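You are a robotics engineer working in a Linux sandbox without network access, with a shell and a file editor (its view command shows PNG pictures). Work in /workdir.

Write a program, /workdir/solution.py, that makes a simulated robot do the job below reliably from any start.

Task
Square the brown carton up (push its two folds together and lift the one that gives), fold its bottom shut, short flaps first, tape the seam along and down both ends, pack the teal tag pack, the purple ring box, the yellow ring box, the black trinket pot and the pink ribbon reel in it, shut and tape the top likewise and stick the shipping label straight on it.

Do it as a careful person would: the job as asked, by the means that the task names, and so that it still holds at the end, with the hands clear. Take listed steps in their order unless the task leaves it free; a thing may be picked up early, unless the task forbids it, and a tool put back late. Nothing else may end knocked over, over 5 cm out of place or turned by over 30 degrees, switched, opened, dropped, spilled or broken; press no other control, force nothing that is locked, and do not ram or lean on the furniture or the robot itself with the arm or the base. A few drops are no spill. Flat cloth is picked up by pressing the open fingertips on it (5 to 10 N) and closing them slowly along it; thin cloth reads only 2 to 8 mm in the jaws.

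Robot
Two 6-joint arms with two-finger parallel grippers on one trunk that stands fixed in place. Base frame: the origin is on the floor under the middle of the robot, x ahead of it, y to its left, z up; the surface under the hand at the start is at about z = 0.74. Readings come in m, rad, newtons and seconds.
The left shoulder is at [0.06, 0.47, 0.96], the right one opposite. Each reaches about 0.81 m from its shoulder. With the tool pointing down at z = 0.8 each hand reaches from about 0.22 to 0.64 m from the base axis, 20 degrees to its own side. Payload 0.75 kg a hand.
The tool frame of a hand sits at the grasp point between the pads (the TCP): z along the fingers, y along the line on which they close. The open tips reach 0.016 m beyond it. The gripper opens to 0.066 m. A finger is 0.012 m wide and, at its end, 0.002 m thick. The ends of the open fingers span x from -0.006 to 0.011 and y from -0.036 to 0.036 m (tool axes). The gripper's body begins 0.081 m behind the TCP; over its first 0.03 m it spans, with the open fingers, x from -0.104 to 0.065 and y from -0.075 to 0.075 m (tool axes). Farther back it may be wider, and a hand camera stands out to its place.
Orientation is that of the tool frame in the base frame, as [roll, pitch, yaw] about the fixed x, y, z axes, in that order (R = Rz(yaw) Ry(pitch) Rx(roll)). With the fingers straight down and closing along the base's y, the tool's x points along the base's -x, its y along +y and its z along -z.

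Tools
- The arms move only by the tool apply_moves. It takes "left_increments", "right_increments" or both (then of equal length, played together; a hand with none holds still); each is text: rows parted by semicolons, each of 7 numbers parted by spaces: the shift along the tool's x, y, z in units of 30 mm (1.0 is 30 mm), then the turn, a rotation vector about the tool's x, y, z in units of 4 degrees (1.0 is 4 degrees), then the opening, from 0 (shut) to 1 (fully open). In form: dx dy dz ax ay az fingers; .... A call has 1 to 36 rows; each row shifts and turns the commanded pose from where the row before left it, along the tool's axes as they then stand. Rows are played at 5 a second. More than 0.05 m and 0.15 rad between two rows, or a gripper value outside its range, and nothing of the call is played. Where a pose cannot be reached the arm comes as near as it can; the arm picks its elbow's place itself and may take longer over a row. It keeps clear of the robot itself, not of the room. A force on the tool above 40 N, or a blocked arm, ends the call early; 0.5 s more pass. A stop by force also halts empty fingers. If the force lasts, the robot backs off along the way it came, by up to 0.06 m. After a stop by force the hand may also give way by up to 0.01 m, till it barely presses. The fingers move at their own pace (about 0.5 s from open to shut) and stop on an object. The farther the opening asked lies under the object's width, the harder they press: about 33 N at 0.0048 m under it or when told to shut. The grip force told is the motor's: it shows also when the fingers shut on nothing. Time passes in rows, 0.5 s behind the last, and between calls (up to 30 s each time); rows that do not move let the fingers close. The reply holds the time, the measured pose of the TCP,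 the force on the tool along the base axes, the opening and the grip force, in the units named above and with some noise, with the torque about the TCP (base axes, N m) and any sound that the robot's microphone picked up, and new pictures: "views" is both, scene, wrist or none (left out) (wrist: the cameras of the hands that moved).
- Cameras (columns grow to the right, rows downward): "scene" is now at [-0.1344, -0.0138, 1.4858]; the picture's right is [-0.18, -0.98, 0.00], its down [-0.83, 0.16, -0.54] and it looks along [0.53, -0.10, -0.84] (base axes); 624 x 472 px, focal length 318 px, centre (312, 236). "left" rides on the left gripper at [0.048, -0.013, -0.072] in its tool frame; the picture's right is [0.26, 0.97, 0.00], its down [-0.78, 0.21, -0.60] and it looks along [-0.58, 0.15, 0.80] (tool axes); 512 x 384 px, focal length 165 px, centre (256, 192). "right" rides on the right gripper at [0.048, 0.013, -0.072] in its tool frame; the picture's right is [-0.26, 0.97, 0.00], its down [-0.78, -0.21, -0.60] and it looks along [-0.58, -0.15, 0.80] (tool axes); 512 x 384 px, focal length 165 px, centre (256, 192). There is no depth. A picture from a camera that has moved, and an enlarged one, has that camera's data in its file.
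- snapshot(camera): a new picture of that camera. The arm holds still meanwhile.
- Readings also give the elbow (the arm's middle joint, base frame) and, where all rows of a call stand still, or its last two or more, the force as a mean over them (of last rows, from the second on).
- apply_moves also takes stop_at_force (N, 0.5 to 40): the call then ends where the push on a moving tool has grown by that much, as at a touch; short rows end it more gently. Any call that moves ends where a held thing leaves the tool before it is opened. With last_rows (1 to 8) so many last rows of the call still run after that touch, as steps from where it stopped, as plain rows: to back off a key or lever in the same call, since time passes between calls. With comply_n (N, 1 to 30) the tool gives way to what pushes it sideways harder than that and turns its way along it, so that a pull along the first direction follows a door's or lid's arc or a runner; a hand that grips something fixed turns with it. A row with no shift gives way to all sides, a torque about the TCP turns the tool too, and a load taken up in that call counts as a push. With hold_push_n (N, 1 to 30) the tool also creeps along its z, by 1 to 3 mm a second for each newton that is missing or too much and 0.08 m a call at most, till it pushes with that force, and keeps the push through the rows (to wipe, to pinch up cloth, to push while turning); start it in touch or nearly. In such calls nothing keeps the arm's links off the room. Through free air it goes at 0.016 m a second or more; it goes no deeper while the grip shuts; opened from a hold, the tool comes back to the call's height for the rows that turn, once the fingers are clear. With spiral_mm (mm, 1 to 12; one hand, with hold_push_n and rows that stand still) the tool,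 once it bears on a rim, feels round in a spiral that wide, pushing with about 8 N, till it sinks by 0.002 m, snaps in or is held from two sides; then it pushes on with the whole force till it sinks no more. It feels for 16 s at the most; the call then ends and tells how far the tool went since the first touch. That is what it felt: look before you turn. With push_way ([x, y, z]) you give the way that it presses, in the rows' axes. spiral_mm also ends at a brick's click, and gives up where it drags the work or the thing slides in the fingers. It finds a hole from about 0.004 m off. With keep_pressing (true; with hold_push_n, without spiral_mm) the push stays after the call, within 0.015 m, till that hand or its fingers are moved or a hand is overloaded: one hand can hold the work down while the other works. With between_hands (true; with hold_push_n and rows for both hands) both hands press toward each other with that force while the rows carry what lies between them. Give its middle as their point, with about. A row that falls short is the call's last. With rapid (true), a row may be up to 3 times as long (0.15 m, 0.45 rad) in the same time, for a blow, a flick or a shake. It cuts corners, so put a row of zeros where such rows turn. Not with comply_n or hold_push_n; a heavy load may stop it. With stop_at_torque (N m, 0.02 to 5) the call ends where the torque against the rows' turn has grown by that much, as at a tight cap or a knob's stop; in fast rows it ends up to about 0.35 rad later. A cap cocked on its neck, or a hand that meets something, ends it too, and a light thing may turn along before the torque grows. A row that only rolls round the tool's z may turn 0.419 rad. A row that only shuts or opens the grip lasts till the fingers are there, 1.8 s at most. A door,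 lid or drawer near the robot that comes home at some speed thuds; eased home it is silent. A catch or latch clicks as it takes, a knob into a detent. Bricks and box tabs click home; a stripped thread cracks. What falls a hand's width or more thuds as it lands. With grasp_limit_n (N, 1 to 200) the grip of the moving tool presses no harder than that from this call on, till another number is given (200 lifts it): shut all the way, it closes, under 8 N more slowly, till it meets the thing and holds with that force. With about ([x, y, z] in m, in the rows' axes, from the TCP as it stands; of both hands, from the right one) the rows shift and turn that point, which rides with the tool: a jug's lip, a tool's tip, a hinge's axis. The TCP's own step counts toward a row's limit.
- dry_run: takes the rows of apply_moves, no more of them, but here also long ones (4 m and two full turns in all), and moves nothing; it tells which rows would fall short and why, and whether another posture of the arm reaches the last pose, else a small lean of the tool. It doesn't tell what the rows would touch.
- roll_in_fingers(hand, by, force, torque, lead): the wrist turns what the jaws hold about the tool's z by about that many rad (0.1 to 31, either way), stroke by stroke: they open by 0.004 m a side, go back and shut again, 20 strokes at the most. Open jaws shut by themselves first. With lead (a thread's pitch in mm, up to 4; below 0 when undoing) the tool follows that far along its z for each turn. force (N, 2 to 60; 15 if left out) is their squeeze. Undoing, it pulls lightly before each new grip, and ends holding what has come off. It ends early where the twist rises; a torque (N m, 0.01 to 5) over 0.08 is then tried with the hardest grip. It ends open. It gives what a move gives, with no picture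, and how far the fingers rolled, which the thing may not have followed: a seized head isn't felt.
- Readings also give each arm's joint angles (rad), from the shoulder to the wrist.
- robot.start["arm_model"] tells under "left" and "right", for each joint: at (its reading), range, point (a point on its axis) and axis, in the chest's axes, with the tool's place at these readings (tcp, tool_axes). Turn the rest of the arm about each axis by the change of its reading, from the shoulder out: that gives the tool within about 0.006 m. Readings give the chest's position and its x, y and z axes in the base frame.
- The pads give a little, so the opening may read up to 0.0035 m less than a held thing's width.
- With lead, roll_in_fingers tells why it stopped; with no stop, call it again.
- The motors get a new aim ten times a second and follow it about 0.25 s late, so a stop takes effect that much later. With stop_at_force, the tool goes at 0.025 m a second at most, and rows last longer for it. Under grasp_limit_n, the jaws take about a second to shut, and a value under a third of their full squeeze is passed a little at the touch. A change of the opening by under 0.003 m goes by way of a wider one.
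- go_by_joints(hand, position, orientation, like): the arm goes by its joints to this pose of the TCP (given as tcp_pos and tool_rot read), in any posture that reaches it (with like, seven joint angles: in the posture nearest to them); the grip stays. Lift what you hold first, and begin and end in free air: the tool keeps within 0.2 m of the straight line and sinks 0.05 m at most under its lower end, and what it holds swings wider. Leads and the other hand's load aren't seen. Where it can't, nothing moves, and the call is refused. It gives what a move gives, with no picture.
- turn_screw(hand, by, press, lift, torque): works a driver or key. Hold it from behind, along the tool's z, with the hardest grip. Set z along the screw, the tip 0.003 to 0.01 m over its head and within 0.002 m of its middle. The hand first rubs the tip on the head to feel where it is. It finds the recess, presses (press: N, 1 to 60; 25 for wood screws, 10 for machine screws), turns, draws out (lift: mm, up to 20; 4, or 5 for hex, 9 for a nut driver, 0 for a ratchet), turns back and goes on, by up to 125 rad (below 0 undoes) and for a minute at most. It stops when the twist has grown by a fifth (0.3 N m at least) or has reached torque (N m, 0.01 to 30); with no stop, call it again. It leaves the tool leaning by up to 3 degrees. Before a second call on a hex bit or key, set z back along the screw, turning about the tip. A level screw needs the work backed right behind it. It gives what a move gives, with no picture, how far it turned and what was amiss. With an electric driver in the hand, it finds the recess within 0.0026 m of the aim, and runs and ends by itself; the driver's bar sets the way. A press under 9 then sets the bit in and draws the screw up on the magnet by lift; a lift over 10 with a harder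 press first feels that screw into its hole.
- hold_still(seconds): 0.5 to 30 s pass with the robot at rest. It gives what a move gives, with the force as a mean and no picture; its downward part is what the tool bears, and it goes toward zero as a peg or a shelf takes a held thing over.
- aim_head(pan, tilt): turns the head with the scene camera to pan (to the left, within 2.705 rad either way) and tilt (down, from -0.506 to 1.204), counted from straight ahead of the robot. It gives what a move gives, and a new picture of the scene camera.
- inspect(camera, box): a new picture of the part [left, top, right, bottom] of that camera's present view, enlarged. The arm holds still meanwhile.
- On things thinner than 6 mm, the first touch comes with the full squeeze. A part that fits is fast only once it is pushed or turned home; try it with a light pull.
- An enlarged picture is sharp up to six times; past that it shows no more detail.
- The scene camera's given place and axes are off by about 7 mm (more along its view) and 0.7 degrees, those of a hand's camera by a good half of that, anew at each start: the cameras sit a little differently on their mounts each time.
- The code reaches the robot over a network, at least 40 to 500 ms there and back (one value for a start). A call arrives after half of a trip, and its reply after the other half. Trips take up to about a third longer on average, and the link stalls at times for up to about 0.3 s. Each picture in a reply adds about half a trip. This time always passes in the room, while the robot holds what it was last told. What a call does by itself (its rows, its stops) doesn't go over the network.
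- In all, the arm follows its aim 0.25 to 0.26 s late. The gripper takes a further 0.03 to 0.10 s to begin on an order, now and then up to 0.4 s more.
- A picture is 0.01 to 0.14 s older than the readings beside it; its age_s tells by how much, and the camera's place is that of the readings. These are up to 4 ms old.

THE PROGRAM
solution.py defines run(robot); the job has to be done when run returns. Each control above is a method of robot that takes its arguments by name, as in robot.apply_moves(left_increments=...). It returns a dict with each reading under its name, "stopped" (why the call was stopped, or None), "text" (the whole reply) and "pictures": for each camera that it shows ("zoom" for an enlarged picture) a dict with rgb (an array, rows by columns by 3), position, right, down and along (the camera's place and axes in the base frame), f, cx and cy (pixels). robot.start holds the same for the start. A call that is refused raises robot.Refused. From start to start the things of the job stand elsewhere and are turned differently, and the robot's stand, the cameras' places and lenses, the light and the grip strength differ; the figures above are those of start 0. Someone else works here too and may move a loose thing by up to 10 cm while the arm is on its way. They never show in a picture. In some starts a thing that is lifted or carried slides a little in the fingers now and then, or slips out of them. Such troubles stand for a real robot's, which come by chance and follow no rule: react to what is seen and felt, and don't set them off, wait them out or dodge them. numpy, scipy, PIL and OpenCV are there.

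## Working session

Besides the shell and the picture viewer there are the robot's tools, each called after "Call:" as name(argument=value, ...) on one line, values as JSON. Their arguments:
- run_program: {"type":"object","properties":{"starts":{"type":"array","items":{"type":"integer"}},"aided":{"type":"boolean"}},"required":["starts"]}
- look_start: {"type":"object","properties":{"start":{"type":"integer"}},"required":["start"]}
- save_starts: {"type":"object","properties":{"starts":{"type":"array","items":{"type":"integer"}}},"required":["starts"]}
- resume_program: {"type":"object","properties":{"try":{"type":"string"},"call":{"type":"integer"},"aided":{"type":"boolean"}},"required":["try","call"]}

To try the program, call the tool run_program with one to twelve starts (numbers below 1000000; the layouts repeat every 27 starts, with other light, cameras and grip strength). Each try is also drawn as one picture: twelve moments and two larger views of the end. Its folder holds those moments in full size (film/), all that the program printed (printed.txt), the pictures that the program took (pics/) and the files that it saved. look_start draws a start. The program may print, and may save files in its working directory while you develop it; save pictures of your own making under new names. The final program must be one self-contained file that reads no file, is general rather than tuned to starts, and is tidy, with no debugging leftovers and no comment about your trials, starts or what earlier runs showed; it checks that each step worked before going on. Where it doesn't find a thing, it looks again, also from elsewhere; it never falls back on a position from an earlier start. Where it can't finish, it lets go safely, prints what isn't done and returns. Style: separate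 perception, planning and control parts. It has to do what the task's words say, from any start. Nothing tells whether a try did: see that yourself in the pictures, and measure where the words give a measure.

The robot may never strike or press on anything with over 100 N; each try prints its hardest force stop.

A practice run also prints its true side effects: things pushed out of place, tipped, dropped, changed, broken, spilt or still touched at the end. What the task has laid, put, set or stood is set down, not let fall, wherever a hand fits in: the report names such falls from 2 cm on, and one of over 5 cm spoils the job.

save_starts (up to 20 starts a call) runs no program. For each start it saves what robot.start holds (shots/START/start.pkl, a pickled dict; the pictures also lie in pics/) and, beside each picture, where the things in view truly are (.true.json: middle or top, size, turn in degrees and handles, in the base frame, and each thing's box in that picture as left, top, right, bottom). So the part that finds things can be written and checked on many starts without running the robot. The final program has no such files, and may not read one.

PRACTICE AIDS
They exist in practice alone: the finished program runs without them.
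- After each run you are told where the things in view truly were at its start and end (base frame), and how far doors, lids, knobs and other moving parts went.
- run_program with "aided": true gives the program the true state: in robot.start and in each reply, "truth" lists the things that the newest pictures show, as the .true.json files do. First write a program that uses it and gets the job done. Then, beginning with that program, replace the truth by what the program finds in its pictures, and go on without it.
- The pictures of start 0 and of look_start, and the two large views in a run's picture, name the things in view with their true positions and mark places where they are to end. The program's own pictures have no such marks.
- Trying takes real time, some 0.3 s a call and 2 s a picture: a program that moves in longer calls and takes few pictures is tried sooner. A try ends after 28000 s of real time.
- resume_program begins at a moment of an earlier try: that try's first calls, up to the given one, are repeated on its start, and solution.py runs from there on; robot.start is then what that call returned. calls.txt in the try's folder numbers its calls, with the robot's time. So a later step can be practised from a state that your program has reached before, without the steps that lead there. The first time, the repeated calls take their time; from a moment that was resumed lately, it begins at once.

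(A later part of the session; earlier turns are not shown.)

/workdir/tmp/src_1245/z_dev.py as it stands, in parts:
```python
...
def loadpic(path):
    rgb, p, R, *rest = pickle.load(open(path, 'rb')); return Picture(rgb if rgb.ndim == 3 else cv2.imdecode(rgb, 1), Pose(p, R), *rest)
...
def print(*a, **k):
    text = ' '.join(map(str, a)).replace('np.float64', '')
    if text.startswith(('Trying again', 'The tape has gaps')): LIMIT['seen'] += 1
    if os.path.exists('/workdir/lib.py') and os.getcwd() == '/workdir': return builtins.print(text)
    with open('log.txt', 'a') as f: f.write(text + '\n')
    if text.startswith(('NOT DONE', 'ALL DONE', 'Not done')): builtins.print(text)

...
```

Call:
resume_program(try="082_start7", call=591, aided=true)

```text
start 7: the program ran to its end; ended at 1482 s after 106 calls; force stops 0; side effects: none; picture: runs/089_start7/film.png
truly, at the start (base frame, m): brown carton middle [0.419, -0.052, 0.742], turned -85.0 degrees; teal tag pack middle [0.54, 0.212, 0.76], turned -90.0 degrees; brown carton inside top [0.379, -0.055, 0.818], turned -85.0 degrees; purple ring box middle [0.369, 0.262, 0.768], turned -90.0 degrees; yellow ring box middle [0.369, 0.162, 0.768], turned -90.0 degrees; black trinket pot middle [0.456, 0.262, 0.771], turned -90.0 degrees; pink ribbon reel middle [0.456, 0.162, 0.761], turned -90.0 degrees; shipping label middle [0.66, 0.194, 0.815], turned -89.0 degrees; brown carton left bottom flap middle [0.336, -0.023, 0.748], turned to 0.0 degrees (shut 90.0, open 0.0); brown carton front bottom flap middle [0.335, -0.058, 0.742], turned to 0.0 degrees (shut 90.0, open 0.0); black work board middle [0.454, 0.212, 0.744], turned -90.0 degrees; brown carton left wall middle [0.416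, -0.017, 0.748], turned to 2.0 degrees (shut 90.0, open 0.0); brown carton back bottom flap middle [0.347, -0.208, 0.751], turned to 0.0 degrees (shut 90.0, open 0.0); brown carton back wall middle [0.431, -0.201, 0.751], turned to 178.0 degrees (shut 90.0, open 0.0); brown carton left top flap middle [0.496, -0.01, 0.748], turned to 0.0 degrees (shut 90.0, open 0.0); brown carton front top flap middle [0.502, -0.045, 0.742], turned to 0.0 degrees (shut 90.0, open 0.0)
truly, at the end (base frame, m): brown carton middle [0.391, -0.024, 0.787], turned -4.0 degrees; shipping label middle [0.387, -0.073, 0.838], turned -94.0 degrees; brown carton back wall middle [0.386, -0.178, 0.787], turned to 92.1 degrees (shut 90.0, open 0.0); red tape gun middle [0.551, -0.418, 0.769], turned -1.0 degrees
truly, parts that move: brown carton left bottom flap turns from 90 (shut) to 0 (open) degrees: 0 at the start, 0 to 0 on the way, 0 at the end; brown carton front bottom flap turns from 90 (shut) to 0 (open) degrees: 0 at the start, 0 to 90 on the way, 90 at the end; brown carton left wall turns from 90 (shut) to 0 (open) degrees: 2 at the start, 2 to 87.9 on the way, 87.9 at the end; brown carton back bottom flap turns from 90 (shut) to 0 (open) degrees: 0 at the start, 0 to 0 on the way, 0 at the end; brown carton back wall turns from 90 (shut) to 0 (open) degrees: 178 at the start, 92.1 to 178 on the way, 92.1 at the end; brown carton left top flap turns from 90 (shut) to 0 (open) degrees: 0 at the start, 0 to 90 on the way, 90 at the end; brown carton front top flap turns from 90 (shut) to 0 (open) degrees: 0 at the start, 0 to 90.3 on the way, 90.3 at the end; brown carton right top flap turns from 90 (shut) to 0 (open) degrees: 90 at the start, 89.9 to 90 on the way, 90 at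 the end
4 1 ([0.388, -0.072, 0.838], -94.0, 6, [0.835, 0.841]) box [0.391, -0.024, 0.787] R [ 1.  0. 17.] [404. -72. 854.] 
666   up ([0.388, -0.072, 0.838], -94.0, 6, [0.835, 0.841]) box [0.391, -0.024, 0.787] R [ 2.  4. -1.] [379. -71. 864.] 
668 dab -0.012 14 1 ([0.388, -0.072, 0.838], -94.0, 6, [0.835, 0.841]) box [0.391, -0.024, 0.787] R [-1. -1. 18.] [380. -73. 856.] 
669   up ([0.388, -0.072, 0.838], -94.0, 6, [0.835, 0.841]) box [0.391, -0.024, 0.787] R [ 3.  6. -1.] [353. -69. 865.] 
671 dab -0.038 14 1 ([0.388, -0.072, 0.838], -94.0, 6, [0.835, 0.841]) box [0.391, -0.024, 0.787] R [ 2.  4. 16.] [355. -71. 855.] 
672   up ([0.388, -0.072, 0.838], -94.0, 6, [0.835, 0.841]) box [0.391, -0.024, 0.787] R [-4. -5.  1.] [432. -78. 868.] 
674 dab 0.038 14 1 ([0.388, -0.072, 0.838], -94.0, 6, [0.835, 0.841]) box [0.391, -0.024, 0.787] R [-0. -2. 16.] [429. -75. 853.] 
675   up ([0.388, -0.072, 0.838], -94.0, 6, [0.835, 0.841]) box [0.391, -0.024, 0.787] R [ 4.  5. -1.] [391. -72. 864.] 
677 dab 0 22 1 ([0.388, -0.072, 0.838], -94.0, 6, [0.835, 0.841]) box [0.391, -0.024, 0.787] R [ 1. -1. 22.] [392. -73. 855.] 
678   up ([0.387, -0.073, 0.838], -94.0, 6, [0.835, 0.841]) box [0.391, -0.024, 0.787] R [-4. -4.  1.] [404. -74. 869.] 
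680 dab 0.012 22 1 ([0.388, -0.073, 0.838], -94.0, 6, [0.835, 0.841]) box [0.391, -0.024, 0.787] R [ 1. -0. 22.] [404. -74. 853.] 
681   up ([0.387, -0.073, 0.838], -94.0, 6, [0.835, 0.841]) box [0.391, -0.024, 0.787] R [ 3.  5. -1.] [378. -70. 865.] 
683 dab -0.012 22 1 ([0.387, -0.073, 0.838], -94.0, 6, [0.835, 0.841]) box [0.391, -0.024, 0.787] R [-0.  1. 24.] [382. -74. 856.] 
684   up ([0.387, -0.073, 0.838], -94.0, 6, [0.835, 0.841]) box [0.391, -0.024, 0.787] R [ 4.  5. -1.] [356. -70. 866.] 
686 dab -0.038 22 1 ([0.387, -0.073, 0.838], -94.0, 6, [0.834, 0.841]) box [0.391, -0.024, 0.787] R [ 2.  1. 25.] [354. -71. 854.] 
687   up ([0.387, -0.073, 0.838], -94.0, 6, [0.835, 0.841]) box [0.391, -0.024, 0.787] R [-4. -5.  1.] [431. -77. 868.] 
689 dab 0.038 22 1 ([0.387, -0.073, 0.838], -94.0, 6, [0.834, 0.841]) box [0.391, -0.024, 0.787] R [ 4.  1. 22.] [429. -75. 852.] 
690   up ([0.387, -0.073, 0.838], -94.0, 6, [0.835, 0.841]) box [0.391, -0.024, 0.787] R [ 3.  5. -0.] [390. -71. 865.] 
692 dab 0 22 1 ([0.387, -0.073, 0.838], -94.0, 6, [0.834, 0.841]) box [0.391, -0.024, 0.787] R [ 2.  2. 25.] [393. -74. 855.] 
693 end ([0.387, -0.073, 0.838], -94.0, 6, [0.835, 0.841]) box [0.391, -0.024, 0.787] R [-0.  0. -2.] [392. -76. 884.]
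```

```bash
cd /workdir && head -32 runs/089_start7/printed.txt | cut -c1-150; ls runs/089_start7 | head -30; ./py <<'EOF'
import glob
ims=[loadpic(f).rgb for f in sorted(glob.glob('runs/088_start7/l0*_scene.pic')+glob.glob('runs/089_start7/l0*_scene.pic'))]
print([i.shape for i in ims])
cv2.imwrite('tmp/lab2.png',np.concatenate(ims,1)[...,::-1])
EOF
```

```text
605  ([0.552, 0.197, 0.908], -89.0, 35, [0.879, 0.938]) box [0.392, -0.023, 0.787] R [0. 0. 0.] [ 222. -512. 1031.] 
607  ([0.396, -0.072, 0.911], -94.0, 35, [0.881, 0.941]) box [0.392, -0.023, 0.787] R [0. 0. 0.] [ 222. -512. 1031.] 
608  ([0.396, -0.073, 0.912], -94.0, 34, [0.883, 0.942]) box [0.392, -0.023, 0.787] R [-4. -4. -1.] [ 439. -134.  979.] 
610  ([0.398, -0.07, 0.875], -94.0, 36, [0.845, 0.905]) box [0.392, -0.023, 0.787] R [-4. -4. -2.] [ 440. -133.  979.] 
611  ([0.392, -0.072, 0.849], -94.0, 7, [0.835, 0.864]) box [0.392, -0.023, 0.787] R [-4. -3. -1.] [ 440. -133.  980.] 
612  ([0.392, -0.072, 0.849], -94.0, 7, [0.835, 0.864]) box [0.392, -0.024, 0.787] R [-3. -5.  0.] [430. -76. 871.] 
613  ([0.392, -0.072, 0.849], -94.0, 9, [0.835, 0.864]) box [0.392, -0.024, 0.787] R [-1. -0.  4.] [427. -77. 853.] 
614  ([0.392, -0.072, 0.849], -94.0, 9, [0.835, 0.864]) box [0.392, -0.024, 0.787] R [ 2.  2. 13.] [428. -77. 852.] 
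615  ([0.392, -0.072, 0.848], -94.0, 6, [0.835, 0.862]) box [0.392, -0.023, 0.787] R [ 0. -0. 10.] [428. -77. 853.] 
616  ([0.389, -0.072, 0.837], -94.0, 6, [0.835, 0.84]) box [0.392, -0.024, 0.787] R [0. 0. 9.] [428. -77. 853.] 
617  ([0.389, -0.072, 0.837], -94.0, 6, [0.835, 0.84]) box [0.392, -0.024, 0.787] R [ 0. -1. 11.] [428. -77. 853.] 
619  ([0.389, -0.072, 0.837], -94.0, 6, [0.835, 0.84]) box [0.392, -0.024, 0.787] R [ 2.  0. 11.] [428. -77. 853.] 
622  ([0.389, -0.072, 0.837], -94.0, 6, [0.835, 0.84]) box [0.392, -0.024, 0.787] R [ 2. -0.  9.] [439. -76. 852.] 
625  ([0.388, -0.072, 0.838], -94.0, 6, [0.835, 0.84]) box [0.392, -0.024, 0.787] R [1. 1. 8.] [416. -77. 853.] 
628  ([0.388, -0.072, 0.838], -94.0, 6, [0.835, 0.84]) box [0.392, -0.024, 0.787] R [ 2.  5. 12.] [395. -75. 855.] 
631  ([0.389, -0.072, 0.837], -94.0, 6, [0.835, 0.84]) box [0.392, -0.023, 0.787] R [-1. -2. 12.] [369. -73. 857.] 
634  ([0.389, -0.072, 0.838], -94.0, 6, [0.835, 0.84]) box [0.392, -0.023, 0.787] R [-0. -2.  9.] [346. -71. 854.] 
637  ([0.389, -0.072, 0.837], -94.0, 6, [0.835, 0.84]) box [0.392, -0.023, 0.787] R [ 2.  1. 10.] [346. -70. 854.] 
640  ([0.389, -0.072, 0.837], -94.0, 6, [0.835, 0.84]) box [0.392, -0.023, 0.787] R [-1. -1. 12.] [368. -70. 856.] 
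643  ([0.389, -0.072, 0.838], -94.0, 6, [0.835, 0.84]) box [0.392, -0.023, 0.787] R [-2. -2. 12.] [391. -70. 856.] 
646  ([0.388, -0.072, 0.838], -94.0, 6, [0.835, 0.841]) box [0.392, -0.023, 0.787] R [0. 0. 9.] [413. -73. 853.] 
649  ([0.388, -0.072, 0.838], -94.0, 6, [0.835, 0.841]) box [0.392, -0.023, 0.787] R [ 1.  2. 11.] [437. -74. 853.] 
651   up ([0.388, -0.072, 0.838], -94.0, 6, [0.835, 0.841]) box [0.392, -0.023, 0.787] R [ 4.  6. -0.] [390. -72. 866.] 
653 dab 0 8 15 ([0.388, -0.072, 0.838], -94.0, 6, [0.835, 0.841]) box [0.392, -0.023, 0.787] R [ 1. -0. 11.] [392. -73. 855.] 
654   up ([0.388, -0.072, 0.838], -94.0, 6, [0.835, 0.841]) box [0.392, -0.023, 0.787] R [-4. -4. -0.] [406. -74. 868.] 
656 dab 0.012 8 1 ([0.388, -0.072, 0.838], -94.0, 6, [0.835, 0.841]) box [0.392, -0.023, 0.787] R [ 0.  0. 11.] [403. -73. 854.] 
657   up ([0.388, -0.072, 0.838], -94.0, 6, [0.835, 0.841]) box [0.392, -0.024, 0.787] R [ 3.  4. -1.] [378. -71. 864.] 
659 dab -0.012 8 1 ([0.388, -0.072, 0.838], -94.0, 6, [0.835, 0.841]) box [0.392, -0.024, 0.787] R [ 1.  2. 14.] [381. -72. 857.] 
660   up ([0.388, -0.072, 0.838], -94.0, 6, [0.835, 0.841]) box [0.392, -0.024, 0.787] R [-5. -4. -0.] [392. -74. 868.] 
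662 dab 0 14 1 ([0.388, -0.072, 0.838], -94.0, 6, [0.835, 0.841]) box [0.392, -0.024, 0.787] R [ 1.  1. 16.] [393. -73. 855.] 
663   up ([0.388, -0.072, 0.838], -94.0, 6, [0.835, 0.841]) box [0.391, -0.024, 0.787] R [-4. -5.  0.] [404. -75. 867.] 
665 dab 0.012 14 1 ([0.388, -0.072, 0.838], -94.0, 6, [0.835, 0.841]) box [0.391, -0.024, 0.787] R [ 1.  0. 17.] [404. -72. 854.] 
calls.txt
film
film.png
l0695_left.pic
l0696_right.pic
l0697.pkl
l0697_scene.pic
log.txt
pics
printed.txt
solution.py
[(472, 624, 3), (472, 624, 3)]
```

View /workdir/tmp/lab2.png

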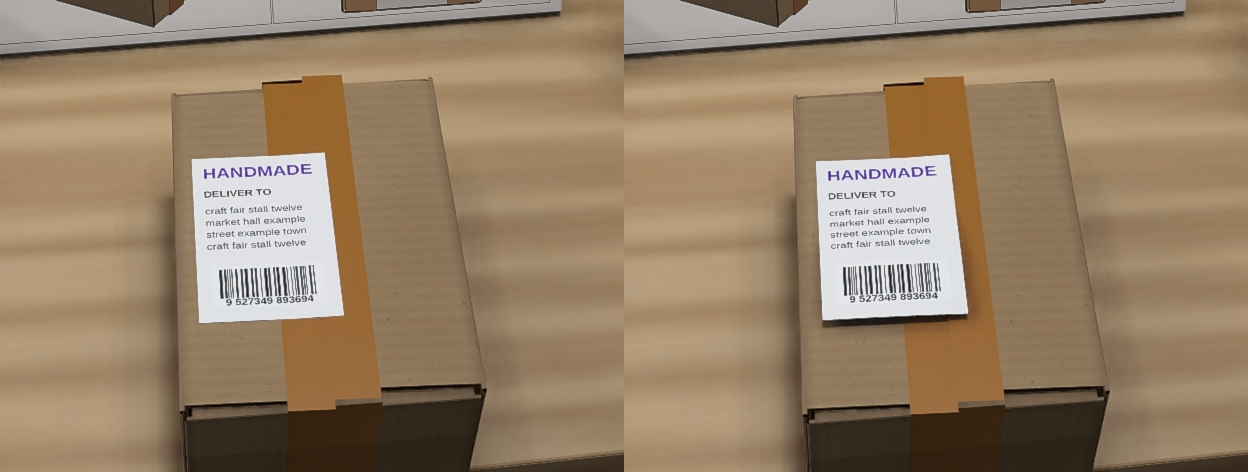

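```bash
cd /workdir; cat src/e_things.py src/n_gun.py
```

```text
# ======================================================================================
# Perception: the things of the job
# ======================================================================================

CARD, FLAP = 0.0034, 0.075
HALF_LENGTH, HALF_WIDTH = 0.11, 0.075
HALF_HEIGHTS = (0.0455, 0.042)  # of the long and the short walls
MOUTH = Pose((0, 0, 0.0445))  # amid the upper creases, from amid the walls


def tube_figure(shear, upper, lower, out):
    """The carton about the middle of its walls: left, near, right and far wall, each with two flaps."""
    slant = HALF_WIDTH * heading(rad(shear))
    corners = [slant + HALF_LENGTH * X, slant - HALF_LENGTH * X, -slant - HALF_LENGTH * X, -slant + HALF_LENGTH * X]
    figure = Figure()
    for k, corner in enumerate(corners):
        side, half = corners[(k + 1) % 4] - corner, HALF_HEIGHTS[k % 2]
        along = unit(side)
        outward = vec(along[1], -along[0], 0)
        figure += Figure.panel(corner + out * outward + half * Z, -2 * half * Z, side, sides=3)
        for up, angle in ((Z, upper[k]), (-Z, lower)):
            way, face = up * cos(angle) - outward * sin(angle), outward * cos(angle) + up * sin(angle)
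            figure += Figure.panel(corner + 0.003 * along + half * up + out * face, side - 0.006 * along, FLAP * way, sides=3)
    return figure


class Carton:
    """The carton as it is seen or expected.

    It is lying (on its front wall, whose middle is at x, y; the yaw points to the right fold), upended (standing on
    its top flaps), on end or upright; the yaw is then that of the seam. The shear is the angle between its walls,
    and the upper flaps count from straight, inward positive, both in degrees. Lying, the far flap is the upper left one.
    """

    HEIGHTS = {'upended': 0.1205, 'on end': 0.1135, 'upright': 0.049}  # of the walls' middle
    FIELDS = ('x', 'y', 'yaw', 'shear', 'left', 'near', 'right', 'far')

    def __init__(self, stance, x, y, yaw, shear=90, left=0, near=0, right=0, far=0):
        self.stance, self.x, self.y, self.yaw, self.shear = stance, x, y, yaw, shear
        self.left, self.near, self.right, self.far = left, near, right, far

    def but(self, **changes):
        return Carton(**{**vars(self), **changes})

    def at(self, place):
        return self.but(x=place.p[0], y=place.p[1], yaw=place.yaw)

    @property
    def values(self):
        return [getattr(self, field) for field in self.FIELDS]

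    @property
    def place(self):
        return level(self.x, self.y, self.yaw)

    @property
    def walls(self):
        """The frame amid the walls, with x along the seam and z toward the flaps that are being worked on."""
        if self.stance == 'lying':
            middle = (HALF_WIDTH * cos(self.shear), 0, CARD + HALF_WIDTH * sin(self.shear))
            return self.place @ Pose(middle, np.column_stack([-X, -Z, -Y]))
        return self.place @ Pose(self.HEIGHTS[self.stance] * Z, turn(Y, rad(90 if self.stance == 'on end' else 0)))

    @property
    def mouth(self):
        return self.walls @ MOUTH

    @property
    def figure(self):
        return tube_figure(self.shear, self.values[4:], 90 if self.stance == 'upright' else 0,
                           CARD if self.stance == 'lying' else CARD / 2).placed(self.walls)

    def is_at(self, place, distance, degrees):
        shift, angle = self.place.gap(place)
        return shift < distance and angle < rad(degrees)


def robot_pixels(picture):
    """Where the picture is dark and grey, as the arms are."""
    rgb = cv2.GaussianBlur(picture.rgb.astype(np.float32), (0, 0), 1.0)
    grey = ((rgb[..., 0] < 1.2 * rgb[..., 2] + 4) & (rgb.max(2) < 110)).astype(np.uint8)
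    return cv2.dilate(cv2.morphologyEx(grey, cv2.MORPH_OPEN, np.ones((7, 7))), np.ones((7, 7))) > 0


def carton_match(edges, guess, doubts):
    return Match(edges, lambda values: Carton(guess.stance, *values).figure, guess.values, (0.1, 0.1, 0.4, *doubts))


def flap_lift(edges, carton):
    """The angle of the lying carton's upper left flap: the first edge that is met from its crease on."""
    for angle in range(-45, 0):
        ends = edges.picture.pixels(carton.but(far=angle).figure.lines[-5])
        if edges.read(edges.sharp, *np.linspace(*ends, 40).T, ends[1] - ends[0]).mean() > 0.45:
            return angle
    return 0


def find_carton(picture, guesses, reach, swing):
    """The carton that fits the picture best, within reach of one of the guesses, and the quality of that fit."""
    edges, results = Edges(picture, robot_pixels(picture)), []
    for guess in guesses:
        if guess.stance == 'lying':
            doubts, scanned = (15, 0.1, 0.1, 0.1, 5), {3: np.arange(0, 60, 3.0)}
        elif guess.stance == 'on end':
            doubts, scanned = (2, 0.1, 0.1, 0.1, 0.1), {}
        else:
            doubts, scanned = (20, 25, 25, 25, 25), {index: np.arange(-75, 96, 5.0) for index in (4, 5, 6, 7)}
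            if guess.stance == 'upended':
                scanned = {3: np.arange(18, 120, 4.0), **scanned}
        match = carton_match(edges, guess, doubts)
        match.solve(match.places(reach, swing, 3), scanned)
        found = Carton(guess.stance, *match.values)
        results.append((match.score, found.but(far=flap_lift(edges, found)) if guess.stance == 'lying' else found, match.quality))
        note(match)  # DEV
    return max(results, key=lambda result: result[0])[1:]


def carton_now(picture, carton):
    """The carton where the picture shows it, if it was moved as a whole; else where it was."""
    match = carton_match(Edges(picture, robot_pixels(picture)), carton, [1] * 5)
    score = match.solve().score
    near = match.values
    match.solve(match.places(0.12, rad(30), 2))
    note(match, 'stay %.0f' % score)  # DEV
    return Carton(carton.stance, *(match.values if match.score > 1.2 * score + 5 else near))


# Where the tape belongs: each face's frame from the mouth, with x along the tape, and the span along that.
TAPED_FACES = {'seam': (Pose(CARD * Z), (-0.104, 0.105)),
               'near end': (Pose(-(HALF_LENGTH + CARD / 2) * X, turn(Y, rad(90))), (0.008, 0.053)),
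               'far end': (Pose((HALF_LENGTH + CARD / 2) * X, turn(Y, rad(90))), (0.008, 0.053))}


def tape_share(picture, mouth, name):
    """How much of a face's middle line is under tape, which is less blue than the card beside it."""
    face, span = TAPED_FACES[name]
    rgb = cv2.blur(picture.sample(grid(mouth @ face, span, (-0.06, 0.061), 0.002)).astype(np.float32), (3, 1)) + 5
    blue, aside = np.log(rgb[..., 2] / rgb[..., 0]), np.abs(np.arange(-30, 31)) * 0.002
    taped = blue < np.median(blue[aside > 0.042]) - 0.15
    note_tape(picture, name, rgb, blue, aside, taped)  # DEV
    return np.mean(taped[(aside > 0.003) & (aside < 0.011)].mean(0) > 0.7)


COLOURS = {'teal': (37, 172, 162), 'purple': (168, 129, 222), 'yellow': (230, 197, 60), 'red': (196, 48, 57),
           'white': (235, 228, 224), 'grey': (153, 138, 122)}


def likeness(rgb, colour):
    """How much (0 to 1) white-balanced pixels have the named colour, in light or in some shade."""
    ratios = np.log(rgb + 20) - np.log(np.array(COLOURS[colour]) + 20)
    light = ratios.mean(-1)
    cast = np.linalg.norm(ratios - light[..., None], axis=-1)
    plain = colour in ('white', 'grey')
    return np.exp(-(cast / (0.12 if plain else 0.3)) ** 2 - (light / (0.3 if plain else 0.7)) ** 2).astype(np.float32)


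def band_mean(values, inner, outer):
    """The mean over a ring about each cell."""
    distance = np.hypot(*np.mgrid[-int(outer):int(outer) + 1, -int(outer):int(outer) + 1])
    band = ((distance >= inner) & (distance <= outer)).astype(np.float32)
    return cv2.filter2D(values, -1, band / band.sum())


def fit_rigid(edges, figure, guess, reach, swing):
    """The frame near the guess in which a figure that stands level fits best, and the quality of that fit."""
    match = Match(edges, lambda values: figure.placed(level(*values, guess.p[2])),
                  (*guess.p[:2], guess.yaw), (reach + 0.01, reach + 0.01, swing + 0.001))
    match.solve(match.places(reach, swing, 2))
    note(match, quiet=True)  # DEV
    return level(*match.values, guess.p[2]), match.quality


class Thing:
    """A rigid thing that stands level, known by its figure and by a patch of colour on its top, over its frame's origin."""

    def __init__(self, name, figure, height, radius, middle, rim, slack, swing, sure_fit=0.4):
        self.name, self.figure, self.height, self.sure_fit = name, figure, height, sure_fit
        self.radius, self.middle, self.rim = radius, middle, rim
        self.slack, self.swing = slack, swing  # how far the thing may be from the patch, and turned from the base axes

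    def patches(self, picture, centre, reach):
        """Places with the one colour in the middle, the other at the rim and none of it beyond: (strength, point)."""
        step = 0.003
        points = grid(Pose(centre), (-reach, reach), (-reach, reach), step)
        rgb = picture.sample(points) * picture.gains
        inside, around = likeness(rgb, self.middle) * picture.shows(points), likeness(rgb, self.rim)
        size = self.radius / step
        score = (band_mean(inside, 0, 0.65 * size) * band_mean(around, 0.8 * size, 1.1 * size)
                 * (1 - band_mean(around, 2 * size, 2.4 * size)) ** 3)
        peaks = np.argwhere((score == ndimage.maximum_filter(score, 9)) & (score > max(0.02, 0.3 * score.max())))
        return sorted(((score[i, j], points[i, j]) for i, j in peaks), key=lambda patch: -patch[0])[:3]

    def find(self, picture, centre, reach, floor=lambda point: TABLE):
        """The thing's frame within reach of the centre, on the height that `floor` gives, and the fit's quality."""
        edges, results = Edges(picture), [(0, None, 0.0)]
        for strength, point in self.patches(picture, vec(*centre[:2], floor(centre) + self.height), reach + 0.04):
            frame, quality = fit_rigid(edges, self.figure, level(*point[:2], 0, floor(point)), self.slack, self.swing)
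            results.append(((quality > self.sure_fit) + quality * strength ** 0.3, frame, quality))
            note_thing(self, frame, quality, strength)  # DEV
        return max(results, key=lambda result: result[0])[1:]


class Good(Thing):
    """A thing to be packed. Its frame is under its middle, with x across its width."""

    def __init__(self, name, length, width, height, is_round, middle, rim):
        top = Figure.ring(height * Z, width / 2) if is_round else Figure.oblong(width, length, height)
        if middle != rim:
            top += Figure.oblong(width - 0.008, length - 0.008, height)
        super().__init__(name, top, height, width / 2, middle, rim, 0.012, 0 if is_round else math.pi / 2)
        self.width, self.opening = width, min(OPEN, width + 0.014)
        self.body = (Figure.drum(height / 2 * Z, width / 2, height / 2) if is_round else
                     Figure.block(vec(-width / 2, -length / 2, 0), vec(width / 2, length / 2, height)))
        self.plain_fit = 0.36 if is_round else 0.43 if length == width else 0.53  # more than its body fits where it isn't
        self.turns = np.arange(0, 360, 15 if is_round else 90 if length == width else 180)  # that leave it the same

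    def is_at(self, picture, frame, reach, least):
        """Whether a near view shows the good's body within reach of the frame, with a fit of at least that quality."""
        found, quality = fit_rigid(Edges(picture), self.body, frame, reach, rad(10))
        keep(picture, 'g%04d' % DEV['n']) if DEV['pics'] else 0; note_thing(self, found, quality, 0); print('   off', (frame.local(found.p) * 1000).round())  # DEV
        return quality > least and found.gap(frame)[0] < reach


GOODS = [Good('teal tag pack', 0.075, 0.045, 0.024, False, 'teal', 'teal'),
         Good('purple ring box', 0.051, 0.051, 0.04, False, 'grey', 'purple'),
         Good('yellow ring box', 0.051, 0.051, 0.04, False, 'grey', 'yellow'),
         Good('black trinket pot', 0.049, 0.049, 0.046, True, 'red', 'red'),
         Good('pink ribbon reel', 0.052, 0.052, 0.026, True, 'white', 'white')]
BOARD_HALF, BOARD_HEIGHT = vec(0.1, 0.125, 0), 0.008
BOARD = Figure.oblong(*2 * BOARD_HALF[:2], BOARD_HEIGHT)

LABEL_LENGTH, LABEL_WIDTH, FEEDER_HEIGHT = 0.114, 0.076, 0.075
LABEL = Thing('shipping label', Figure.oblong(LABEL_LENGTH, LABEL_WIDTH, 0), 0, 0.036, 'white', 'white', 0.04, rad(50), 0.52)
FEEDER = (Figure.block(vec(-0.045, -0.06, -FEEDER_HEIGHT), vec(0.075, 0.06, 0))  # from the label on it
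          + Figure.block(vec(-LABEL_LENGTH, -LABEL_WIDTH, -0.06) / 2, vec(LABEL_LENGTH, LABEL_WIDTH, 0) / 2))

# The tape gun's frame has its origin amid the roller, x from the handle to the roll, z along the roller.
HUB = vec(-0.106, 0.059, 0)
GUN_FIGURE = (Figure.drum(HUB, 0.054, 0.024) + Figure.ring(HUB + 0.024 * Z, 0.037) + Figure.drum(0 * Z, 0.0118, 0.0245)
              + Figure.block(vec(-0.2945, 0.0225, -0.016), vec(-0.172, 0.0435, 0.016))
              + Figure(panels=[(vec(-0.195, 0.02, -0.027), 0.195 * X, 0.055 * Y)]))
GUN_LYING = Pose(0.029 * Z - HUB)  # the gun's frame, from the table under its hub
GUN = Thing('tape gun', GUN_FIGURE.placed(GUN_LYING), 0.053, 0.034, 'red', 'red', 0.015, rad(50))

HANDLE = Thing('handle', None, 0, 0.012, 'red', 'red', 0, 0)
HANDLE_MIDDLE = vec(-0.24, 0.033, 0)
GUN_WHOLE = (GUN_FIGURE + Figure.ring(HUB - 0.024 * Z, 0.037)
             + Figure.loop([(x, y, -0.029) for x, y in ((-0.003, -0.005), (-0.05, 0.004), (-0.19, 0.02), (-0.19, 0.075), (-0.084, 0.07))])
             + Figure(panels=[(HUB + vec(-0.04, -0.04, z), 0.08 * X, 0.08 * Y) for z in (-0.024, 0.024)]))


def fallen_gun(picture, centre, reach):
    """The frame of the tape gun where it has fallen, on either side and perhaps propped up, and the fit's quality."""
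    def resting(values):
        frame = level(*values[:3], TABLE + 0.029) @ Pose(R=turn(Y, values[3]) @ turn(X, values[4])) @ Pose(-HANDLE_MIDDLE)
        ray = picture.pose.p - frame.at(HUB)
        return frame.shifted((TABLE - frame.at(GUN_WHOLE.lines)[..., 2].min()) * ray / ray[2])

    edges, matches = Edges(picture), []
    for _, point in HANDLE.patches(picture, vec(*centre[:2], TABLE + 0.035), reach):
        for roll in (0, math.pi):
            match = Match(edges, lambda values: GUN_WHOLE.placed(resting(values)), (*point[:2], 0, 0, roll), (0.1, 0.1, 4, 0.2, 0.2))
            matches.append(match.solve(match.places(0.06, math.pi, 2)))
    results = [(0, None, 0.0)]
    for match in sorted(matches, key=lambda match: match.score)[-2:]:
        flat, starts = match.values, [match.values]
        for tilts in itertools.product((-0.2, 0, 0.2), repeat=2):
            match.guess = flat + (0, 0, 0, *tilts)
            starts += match.places(0.025, 0.15, 1)
        match.guess = flat
        match.solve(sorted(starts, key=match.rough)[-3:])
        results.append((match.score, resting(match.values), match.quality))
        note(match, quiet=match.quality < 0.3); print('  fallen', flat.round(2), match.values.round(2), round(match.score), round(match.quality, 2))  # DEV
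    return max(results, key=lambda result: result[0])[1:]


# What the right hand's camera sees of the gun when it's held.
GUN_FACE = (Figure.ring(HUB + 0.024 * Z, 0.054) + Figure.ring(HUB + 0.024 * Z, 0.0375) + Figure.ring(HUB + 0.029 * Z, 0.013)
            + Figure(Figure.panel(vec(-0.225, 0.0225, 0.015), 0.021 * Y, 0.058 * X, sides=3).lines))
GUN_HELD = Pose((-0.192, 0.033, -0.002), tool_axes(vec(cos(36), 0, -sin(36)), -Y)).inv()  # its usual frame in the tool's


def gun_in_hand(picture, tool):
    """The held gun's frame in the tool's, and the quality of the fit."""
    def slipped(values):
        return Pose(R=GUN_HELD.R) @ nudge(values) @ Pose(-GUN_HELD.inv().p)

    match = Match(Edges(picture), lambda values: GUN_FACE.placed(tool @ slipped(values)), np.zeros(6),
                  (0.008, 0.002, 0.005, 0.12, 0.15, 0.12))
    trials = [vec(shift, 0, 0, -twist * swing, rise, swing) for shift in (-0.005, 0, 0.005, 0.01) for twist in (0, 0.5, 1)
              for rise in np.arange(-0.32, 0.1, 0.04) for swing in np.arange(-0.2, 0.21, 0.04)]
    match.solve(sorted(trials, key=match.rough)[-5:])
    note(match, quiet=match.quality > 0.55)  # DEV
    return slipped(match.values), match.quality


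class Roller:
    """Guides the roller of the tape gun in the right hand.

    Pressed, the gun gives in the fingers and the arm trails, so the hand's camera checks on it after every move.
    """

    def __init__(self, driver, eyes):
        self.driver, self.eyes, self.arm = driver, eyes, driver.right
        self.hold = GUN_HELD  # the gun's frame in the tool's, when it touches nothing
        self.give = np.zeros(3)  # how far the pressed roller has given way from there
        self.trim = np.zeros(3)  # how far the arm trails its aim at the roller
        self.depth = np.zeros(3)  # how far the face that it presses on lies from where it's expected
        self.arm.carry(GUN_WEIGHT, self.hold.at(GUN_CENTRE), self.hold.p)

    def look(self):
        """The gun's frame in the tool's."""
        for _ in range(2):
            seen, quality = gun_in_hand(self.eyes.look('right'), self.arm.pose)
            self.quality = quality  # DEV
            if quality > 0.42 and 0.018 < self.arm.width < 0.028:
                return seen
        raise Trouble('the tape gun does not sit right in the hand')

    def tool_for(self, gun):
        return gun.shifted(self.trim + self.depth) @ self.hold.shifted(self.give).inv()

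    def roll(self, gun, force=0 * Z):
        """Take the gun to a pose, pressing its roller on with the force. Returns the sounds that it made."""
        self.give, self.depth = self.give * force.any(), self.depth * force.any()
        self.driver.move({'right': self.tool_for(gun)}, speed=0.04, push={'right': force})
        seen = self.look()
        miss = self.arm.aim.at(seen.p) - self.arm.pose.at(seen.p) - self.trim
        if force.any():
            way = unit(force)
            self.give = seen.p - self.hold.p
            self.depth = way * np.clip((self.arm.pose.at(seen.p) - gun.p) @ way, -0.008, 0.008)
            miss -= way * (miss @ way)
        else:
            self.hold = seen
        self.trim = np.clip(self.trim + 0.7 * miss, -0.015, 0.015)
        self.told_roll(gun, force, seen)  # DEV
        return self.driver.heard

    def press(self, gun, force):
        """Press until tape is heard to come off the roll, which is returned, or until the gun gives no further."""
        for _ in range(4):
            given = self.give
            if 'rip' in self.roll(gun, force):
                return True
            if np.linalg.norm(self.give - given) < 0.003:
                break
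        return False

    def lift_off(self):
        """Draw the gun off what it presses on, and out to the right."""
        away = -0.015 * unit(self.arm.push) if self.arm.push.any() else 0 * Z
        free = self.arm.model.tool(self.arm.model.carried(self.arm.posture, self.arm.aim.R @ self.give + away))
        self.give, self.depth = np.zeros((2, 3))
        self.driver.go({'right': [free, free.shifted(vec(0, -0.14, 0.04))]}, speed=0.05)
```

```bash
cd /workdir && cat src/a_geom.py; cat src/d_edges.py
```

```text
import itertools
import math

import cv2
import numpy as np
from scipy import ndimage, optimize, sparse, spatial
from scipy.spatial.transform import Rotation

# ======================================================================================
# Geometry and kinematics
# ======================================================================================

X, Y, Z = np.eye(3)
HANDS = ('left', 'right')
TABLE = 0.74
rad, deg = math.radians, math.degrees


class Trouble(Exception):
    """A step could not be done."""


def vec(*values):
    return np.array(values, float)


def sin(degrees):
    return math.sin(rad(degrees))


def cos(degrees):
    return math.cos(rad(degrees))


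def unit(v):
    return np.asarray(v, float) / np.linalg.norm(v)


def turn(axis, angle):
    x, y, z = unit(axis)
    cross = np.array([[0, -z, y], [z, 0, -x], [-y, x, 0]])
    return np.eye(3) + math.sin(angle) * cross + (1 - math.cos(angle)) * cross @ cross


def rotvec(matrix):
    return Rotation.from_matrix(matrix).as_rotvec()


def wrap(angle, period=2 * math.pi):
    return (angle + period / 2) % period - period / 2


def heading(angle):
    return vec(math.cos(angle), math.sin(angle), 0)


def bearing(v):
    return math.atan2(v[1], v[0])


class Pose:
    """A rigid frame: place p and axes R (columns)."""

    def __init__(self, p=(0, 0, 0), R=None):
        self.p = np.array(p, float)
        self.R = np.eye(3) if R is None else np.array(R, float)

    def __matmul__(self, other):
        return Pose(self.p + self.R @ other.p, self.R @ other.R)

    def __repr__(self):
        return '%s pointing %s' % (self.p.round(3), self.R[:, 2].round(2))

    @property
    def yaw(self):
        return bearing(self.R[:, 0])

    def inv(self):
        return Pose(-self.R.T @ self.p, self.R.T)

    def at(self, *local):
        """Local point(s) in the outer frame."""
        return np.asarray(local[0] if len(local) == 1 else local, float) @ self.R.T + self.p

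    def local(self, point):
        return (np.asarray(point, float) - self.p) @ self.R

    def shifted(self, shift):
        return Pose(self.p + shift, self.R)

    def backed(self, distance):
        """The pose drawn back along its own z."""
        return self.shifted(-distance * self.R[:, 2])

    def turned(self, axis, angle, about=None):
        about = self.p if about is None else about
        R = turn(axis, angle)
        return Pose(about + R @ (self.p - about), R @ self.R)

    def toward(self, other, share):
        step = Rotation.from_rotvec(share * rotvec(self.R.T @ other.R)).as_matrix()
        return Pose(self.p + share * (other.p - self.p), self.R @ step)

    def gap(self, other):
        return np.linalg.norm(other.p - self.p), np.linalg.norm(rotvec(self.R.T @ other.R))


def level(x, y, yaw, z=TABLE):
    return Pose((x, y, z), turn(Z, yaw))


def nudge(six):
    """The pose given by a shift and a rotation vector."""
    return Pose(six[:3], Rotation.from_rotvec(six[3:6]).as_matrix())


def tool_axes(fingers, closing):
    """Tool axes with z along `fingers` and y as near to `closing` as can be."""
    z = unit(fingers)
    y = unit(closing - z * (closing @ z))
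    return np.column_stack([np.cross(y, z), y, z])


class ArmModel:
    """Closed-form kinematics of one arm, with the joints counted as on the right arm."""

    UPPER, FORE, HAND, CRANK = 0.3059, 0.300, 0.1997, 0.1965
    LOW = vec(-2.9, -1.73, 0.1, -2.9, -1.75, -2.9)
    HIGH = vec(2.9, 1.17, 3.0, 2.9, 2.1, 2.9)
    STRAIGHT = 0.15  # rad; bent less, the wrist's two rolls cannot be told apart
    FLANGE = np.array([[0., 0, 1], [0, 1, 0], [-1, 0, 0]])

    def __init__(self, hand):
        side = -1 if hand == 'left' else 1
        self.shoulder = vec(0.06, -0.47 * side, 0.96)
        self.signs = vec(side, 1, 1, side, 1, side)

    def from_reading(self, angles):
        return np.delete(np.asarray(angles, float), 2) * self.signs

    def to_reading(self, q):
        return [float(a) for a in np.insert(q * self.signs, 2, 0.0)]

    def links(self, q):
        """Elbow, wrist and tool pose at joint angles q."""
        waist = turn(Z, q[0])
        lean = q[1] + self.CRANK
        elbow = self.shoulder + self.UPPER * waist @ vec(math.sin(lean), 0, math.cos(lean))
        fore = waist @ turn(Y, q[1] + q[2] - math.pi / 2)
        wrist = elbow + self.FORE * fore[:, 0]
        R = fore @ turn(X, q[3]) @ turn(Y, q[4]) @ turn(X, q[5]) @ self.FLANGE
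        return elbow, wrist, Pose(wrist + self.HAND * R[:, 2], R)

    def tool(self, q):
        return self.links(q)[2]

    def torques(self, q, force, point):
        """Joint torques that exert the force at a point given in the tool's frame."""
        here = self.tool(q).at(point)
        return np.array([(self.tool(q + step).at(point) - here) @ force / 1e-5 for step in 1e-5 * np.eye(6)])

    def postures(self, pose):
        """Both wrist postures that reach the pose (joint limits aside), or none."""
        d = pose.p - self.HAND * pose.R[:, 2] - self.shoulder
        span = np.linalg.norm(d)
        if not 0.03 < span < self.UPPER + self.FORE:
            return []
        inner = math.acos((self.UPPER ** 2 + span ** 2 - self.FORE ** 2) / (2 * self.UPPER * span))
        knee = math.acos((self.UPPER ** 2 + self.FORE ** 2 - span ** 2) / (2 * self.UPPER * self.FORE))
        lean = math.atan2(math.hypot(d[0], d[1]), d[2]) - inner
        q0, q1, q2 = bearing(d), lean - self.CRANK, math.pi - knee + self.CRANK
        M = (turn(Z, q0) @ turn(Y, q1 + q2 - math.pi / 2)).T @ pose.R @ self.FLANGE.T
        bend = math.acos(np.clip(M[0, 0], -1, 1))
        q3, q5 = math.atan2(M[1, 0], -M[2, 0]), math.atan2(M[0, 1], M[0, 2])
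        return [vec(q0, q1, q2, q3, bend, q5),
                vec(q0, q1, q2, wrap(q3 + math.pi), -bend, wrap(q5 + math.pi))]

    def margin(self, q):
        """How far (rad) the posture is from joint ends and from the stretched elbow."""
        return min(np.min(q - self.LOW), np.min(self.HIGH - q), q[2] - self.CRANK - 0.1)

    def solve(self, pose, near=None):
        """The posture nearest to `near` (else, where its joints allow, the one with the wrist bent forward), or None."""
        options = self.postures(pose)
        if not options:
            return None
        if near is None:
            return max(options, key=lambda q: min(self.margin(q), 0.2) + 0.01 * (q[4] > 0))
        options = [near + wrap(q - near) for q in options]
        return min(options, key=lambda q: np.abs(q - near).sum())

    def ease(self, q, poses):
        """The least room (rad, up to 0.3) that the joints have on the way from q through the poses."""
        least = 0.3
        for pose in poses:
            q = self.solve(pose, q)
            if q is None:
                return -1.0
            least = min(least, self.margin(q), q[2] - self.CRANK - 0.3)
        return least

    def start_for(self, poses):
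        """The posture at the first pose from which the others are best reached, or None."""
        return max(self.postures(poses[0]), key=lambda q: min(self.ease(q, poses), 0.2) + 0.01 * (q[4] > 0), default=None)

    def chain(self, poses):
        """Postures for the poses, with the wrist bent the same way in all."""
        postures = [self.start_for(poses)]
        for pose in poses[1:]:
            postures.append(self.solve(pose, postures[-1]))
        return postures

    def best_ease(self, poses):
        return max((self.ease(q, poses) for q in self.postures(poses[0])), default=-1.0)

    def reaches(self, poses):
        return self.best_ease(poses) > 0.1

    def carried(self, q, shift):
        """The posture that shifts the tool, as far as it can, without moving the wrist's joints."""
        goal = self.tool(q).p + shift
        low, high = self.LOW[:3] + (0, 0.02, 0.4), self.HIGH[:3] - 0.02
        arm = optimize.least_squares(lambda a: self.tool(np.r_[a, q[3:]]).p - goal, np.clip(q[:3], low, high), bounds=(low, high))
        return np.r_[arm.x, q[3:]]

    def legs(self, q, goal):
        """The way to the goal, as (posture, whether the wrist straightens on the way to it). Only its bend changes then."""
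        if abs(q[4] - goal[4]) < 0.1 or q[4] * goal[4] > 0 and abs(goal[4]) > min(self.STRAIGHT, abs(q[4])):
            return [(goal, False)]
        before = q + (goal - q) * min(1, q[4] / (q[4] - goal[4]))
        after = before.copy()
        before[4], after[4] = np.clip((q[4], goal[4]), -0.3, 0.3)
        return [(before, False), (after, True), (goal, False)]


ARMS = {hand: ArmModel(hand) for hand in HANDS}
# ======================================================================================
# Perception: laying wire figures of things on the edges in a picture
# ======================================================================================

class Figure:
    """Lines to be seen (pairs of ends), and the panels (corner and two sides) that may hide them."""

    def __init__(self, lines=(), panels=()):
        self.lines, self.panels = np.reshape(lines, (-1, 2, 3)), np.reshape(panels, (-1, 3, 3))

    def __add__(self, other):
        return Figure(np.r_[self.lines, other.lines], np.r_[self.panels, other.panels])

    def placed(self, frame):
        return Figure(frame.at(self.lines), self.panels @ frame.R.T + np.outer((1, 0, 0), frame.p))

    @classmethod
    def panel(cls, corner, a, b, sides=4):
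        ends = [corner, corner + b, corner + a + b, corner + a, corner]
        return cls(list(zip(ends, ends[1:]))[:sides], [corner, a, b])

    @classmethod
    def oblong(cls, length, width, height):
        return cls(cls.panel(vec(-length / 2, -width / 2, height), length * X, width * Y).lines)

    @classmethod
    def block(cls, low, high):
        sides, figure = np.diag(high - low), cls()
        for k in range(3):
            a, b = sides[k - 1], sides[k - 2]
            figure += cls.panel(low, a, b, sides=0) + cls.panel(high, -a, -b, sides=0)
            figure += cls([(corner, corner + sides[k]) for corner in (low, low + a, low + b, low + a + b)])
        return figure

    @classmethod
    def loop(cls, corners):
        return cls(list(zip(corners, np.roll(corners, -1, 0))))

    @classmethod
    def ring(cls, centre, radius):
        return cls.loop([centre + radius * heading(rad(angle)) for angle in range(0, 360, 15)])

    @classmethod
    def drum(cls, centre, radius, half):
        low, high = cls.ring(centre - half * Z, radius), cls.ring(centre + half * Z, radius)
        return low + high + cls(panels=[(a, b - a, 2 * half * Z) for a, b in low.lines])

    def stations(self, spacing):
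        """Evenly spread places on the lines, as (line, share of its length)."""
        counts = np.maximum(1, np.round(np.linalg.norm(self.lines[:, 1] - self.lines[:, 0], axis=1) / spacing))
        return np.repeat(np.arange(len(counts)), counts.astype(int)), np.concatenate([(np.arange(n) + 0.5) / n for n in counts])

    def points(self, stations):
        line, share = stations
        return self.lines[line, 0] + share[:, None] * (self.lines[line, 1] - self.lines[line, 0])

    def hides(self, points, eye):
        corner, a, b = self.panels.transpose(1, 0, 2)
        normal = np.cross(a, b)
        normal /= np.linalg.norm(normal, axis=1, keepdims=True)
        front, behind = ((eye - corner) * normal).sum(1), ((corner - points[:, None]) * normal).sum(2)
        through = (front * behind > 0) & (np.abs(behind) > 0.0025)
        hit = eye + (points - eye)[:, None] * (front / np.where(through, front + behind, 1))[..., None] - corner
        for side in (a, b):
            through &= np.abs((hit * side).sum(2) / (side * side).sum(1) - 0.5) < 0.51
        return through.any(1)

    def distance(self, points):
        """How near the points come to the panels."""
        corner, a, b = self.panels.transpose(1, 0, 2)
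        off = points[:, None] - corner
        for side in (a, b):
            off = off - side * np.clip((off * side).sum(2) / (side * side).sum(1), 0, 1)[..., None]
        return np.linalg.norm(off, axis=2).min()


class Edges:
    """How plainly (0 to 1) a picture shows a straight edge, by direction and pixel."""

    WAYS, FAINT, CHANCE = 12, 0.07, 0.25

    def __init__(self, picture, unknown=None):
        self.picture = picture
        logs = cv2.GaussianBlur(np.log(picture.rgb.astype(np.float32) + 15), (0, 0), 0.8)
        right, down = cv2.Sobel(logs, -1, 1, 0, scale=0.35), cv2.Sobel(logs, -1, 0, 1, scale=0.35)
        steps = []
        for angle in np.arange(self.WAYS) * math.pi / self.WAYS:
            run = np.round(5 * heading(angle)[:2]).astype(int)
            line = cv2.line(np.zeros((11, 11), np.float32), 5 - run, 5 + run, 1)
            step = cv2.filter2D(down * math.cos(angle) - right * math.sin(angle), -1, line / line.sum())
            steps.append(cv2.transform(step * step, np.ones((1, 3), np.float32)))
        peak = cv2.dilate(np.max(steps, 0), np.ones((3, 3))) + 1e-9
        self.sharp = np.square(steps) / (peak * (peak + self.FAINT ** 2))
        self.known = np.ones(self.sharp.shape, bool) & (True if unknown is None else ~unknown)

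    def spread(self, pixels):
        """The map with each edge widened by so many pixels a side, less what chance gives."""
        size = 2 * round(pixels) + 1
        return self.known * np.array([cv2.blur(cv2.dilate(way, np.ones((size, size))), (size, size)) - self.CHANCE
                                      for way in self.sharp])

    def read(self, table, x, y, tangents):
        """The table's values at the pixels, for edges in these directions; nought outside the picture."""
        way = np.round(np.arctan2(tangents[..., 1], tangents[..., 0]) * self.WAYS / math.pi).astype(int) % self.WAYS
        height, width = self.known.shape[1:]
        inside = (x >= 0) & (x < width) & (y >= 0) & (y < height)
        return np.take(table, ((way * height + y.astype(int)) * width + x.astype(int)) * inside) * inside


class Match:
    """The values for which a shape (a function from values to a Figure) lies best on a picture's edges."""

    STEP, SPACING = 0.005, 0.007

    def __init__(self, edges, shape, guess, doubt):
        self.edges, self.picture, self.shape = edges, edges.picture, shape
        self.guess, self.doubt = np.array(guess, float), np.array(doubt, float)
        self.values = self.guess.copy()
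        figure = shape(self.guess)
        self.stations = figure.stations(self.SPACING)
        self.scale = self.picture.f / self.picture.pose.local(figure.lines.mean((0, 1)))[2]
        self.size = np.linalg.norm(np.ptp(figure.lines.reshape(-1, 3), axis=0)) / 2
        self.wide = edges.spread(0.6 * self.STEP * self.scale)
        self.quality = self.score = 0.0

    def view(self, values):
        """The figure's points, their lines' directions in the picture, and how much each point counts.

        Points that fall together in the picture share one count.
        """
        figure = self.shape(values)
        points, ends = figure.points(self.stations), figure.lines[self.stations[0]]
        run = self.picture.pixels(ends[:, 1]) - self.picture.pixels(ends[:, 0])
        tangents = run / (np.linalg.norm(run, axis=1, keepdims=True) + 1e-9)
        seen = ~figure.hides(points, self.picture.pose.p)
        pixels = self.picture.pixels(points[seen]) / (self.SPACING * self.scale)
        pairs = spatial.cKDTree(np.c_[pixels, 2 * tangents[seen] ** 2]).query_pairs(0.7, output_type='ndarray')
        weight = np.zeros(len(points))
        weight[seen] = 1 / (1 + np.bincount(pairs.ravel(), minlength=seen.sum()))
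        return points, tangents, weight

    def rough(self, values):
        points, tangents, weight = self.view(values)
        return (self.edges.read(self.wide, *self.picture.pixels(points).T, tangents) - Edges.CHANCE) @ weight

    def places(self, reach, swing, count):
        """The best few values that differ from the guess by a level shift and a turn (the first three values)."""
        steps = np.arange(-round(reach / self.STEP), round(reach / self.STEP) + 1) * self.STEP
        shifts = np.stack(np.meshgrid(steps, steps, [0], indexing='ij'), -1) @ self.picture.pose.R
        turns = np.linspace(-swing, swing, 1 + 2 * math.ceil(swing / min(0.2, 2 * self.STEP / self.size)))
        scores = []
        for angle in turns:
            points, tangents, weight = self.view(self.guess + angle * np.eye(len(self.guess))[2])
            used = np.flatnonzero(weight)[::1 + np.count_nonzero(weight) // 200]
            local = self.picture.pose.local(points[used]).T.astype(np.float32)[:, None, None]
            x, y, z = local + np.moveaxis(shifts, -1, 0).astype(np.float32)
            z = np.maximum(z, 0.01)
            x, y = (float(centre) + float(self.picture.f) * side / z for centre, side in zip(self.picture.centre, (x, y)))
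            scores.append(self.edges.read(self.wide, x, y, tangents[used]) @ weight[used] * weight.sum() / weight[used].sum())
        scores = np.array(scores)
        peaks = np.argwhere(scores == ndimage.maximum_filter(scores, 5))
        best = peaks[np.argsort(-scores[tuple(peaks.T)])[:count]]
        return [np.r_[self.guess[:3] + (steps[i], steps[j], turns[k]), self.guess[3:]] for k, i, j in best
                if scores.max() - scores[k, i, j] <= 0.25 * abs(scores.max())]

    def scan(self, values, index, options):
        """The values with one of them set to the best of its options."""
        trials = np.tile(values, (len(options), 1))
        trials[:, index] = options
        offs = (options - self.guess[index]) / self.doubt[index]
        return trials[np.argmax([self.rough(trial) for trial in trials] - 0.6 * offs ** 2)]

    def refine(self, values):
        """Draw the lines onto the nearest edges, looking less and less far to their sides."""
        sides = np.arange(-12, 12.1, 0.5)
        for window in np.geomspace(max(2.0, self.STEP * self.scale), 1.5, 12):
            points, tangents, weight = self.view(values)
            pixels, normals = self.picture.pixels(points), tangents[:, ::-1] * (-1, 1)
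            weight = weight * self.edges.read(self.edges.known, *pixels.T, tangents)
            found = self.edges.read(self.edges.sharp, *(pixels.T[..., None] + normals.T[..., None] * sides), tangents[:, None])
            pull = found * np.exp(-0.5 * (sides / window) ** 2)
            miss = pull @ sides / (pull.sum(1) + 1e-6)
            trust = np.sqrt(weight * pull.max(1)) / (2 * window)
            slopes = np.transpose([((self.picture.pixels(self.shape(values + step).points(self.stations)) - pixels) * normals).sum(1)
                                   for step in 1e-3 * np.diag(self.doubt)]) / 1e-3
            change = np.linalg.lstsq(np.r_[slopes * trust[:, None], np.eye(len(values))],
                                     np.r_[1.3 * miss * trust, (self.guess - values) / self.doubt], rcond=None)[0]
            values = values + change * self.doubt
        plain = (found * np.exp(-0.5 * (sides / max(2.0, 0.002 * self.scale)) ** 2)).max(1)
        return values, (plain - Edges.CHANCE) @ weight, plain @ weight / (weight.sum() + 10)

    def solve(self, starts=None, scanned=None):
        """Refine from each start, trying the options in {index: options} on the way, and keep the best."""
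        results = []
        for values in [self.guess] if starts is None else starts:
            for _ in range(2 if scanned else 1):
                for index, options in (scanned or {}).items():
                    values = self.scan(values, index, options)
                values, score, quality = self.refine(values)
            results.append((values, score, quality))
        self.values, self.score, self.quality = max(results, key=lambda result: result[1])
        return self
```

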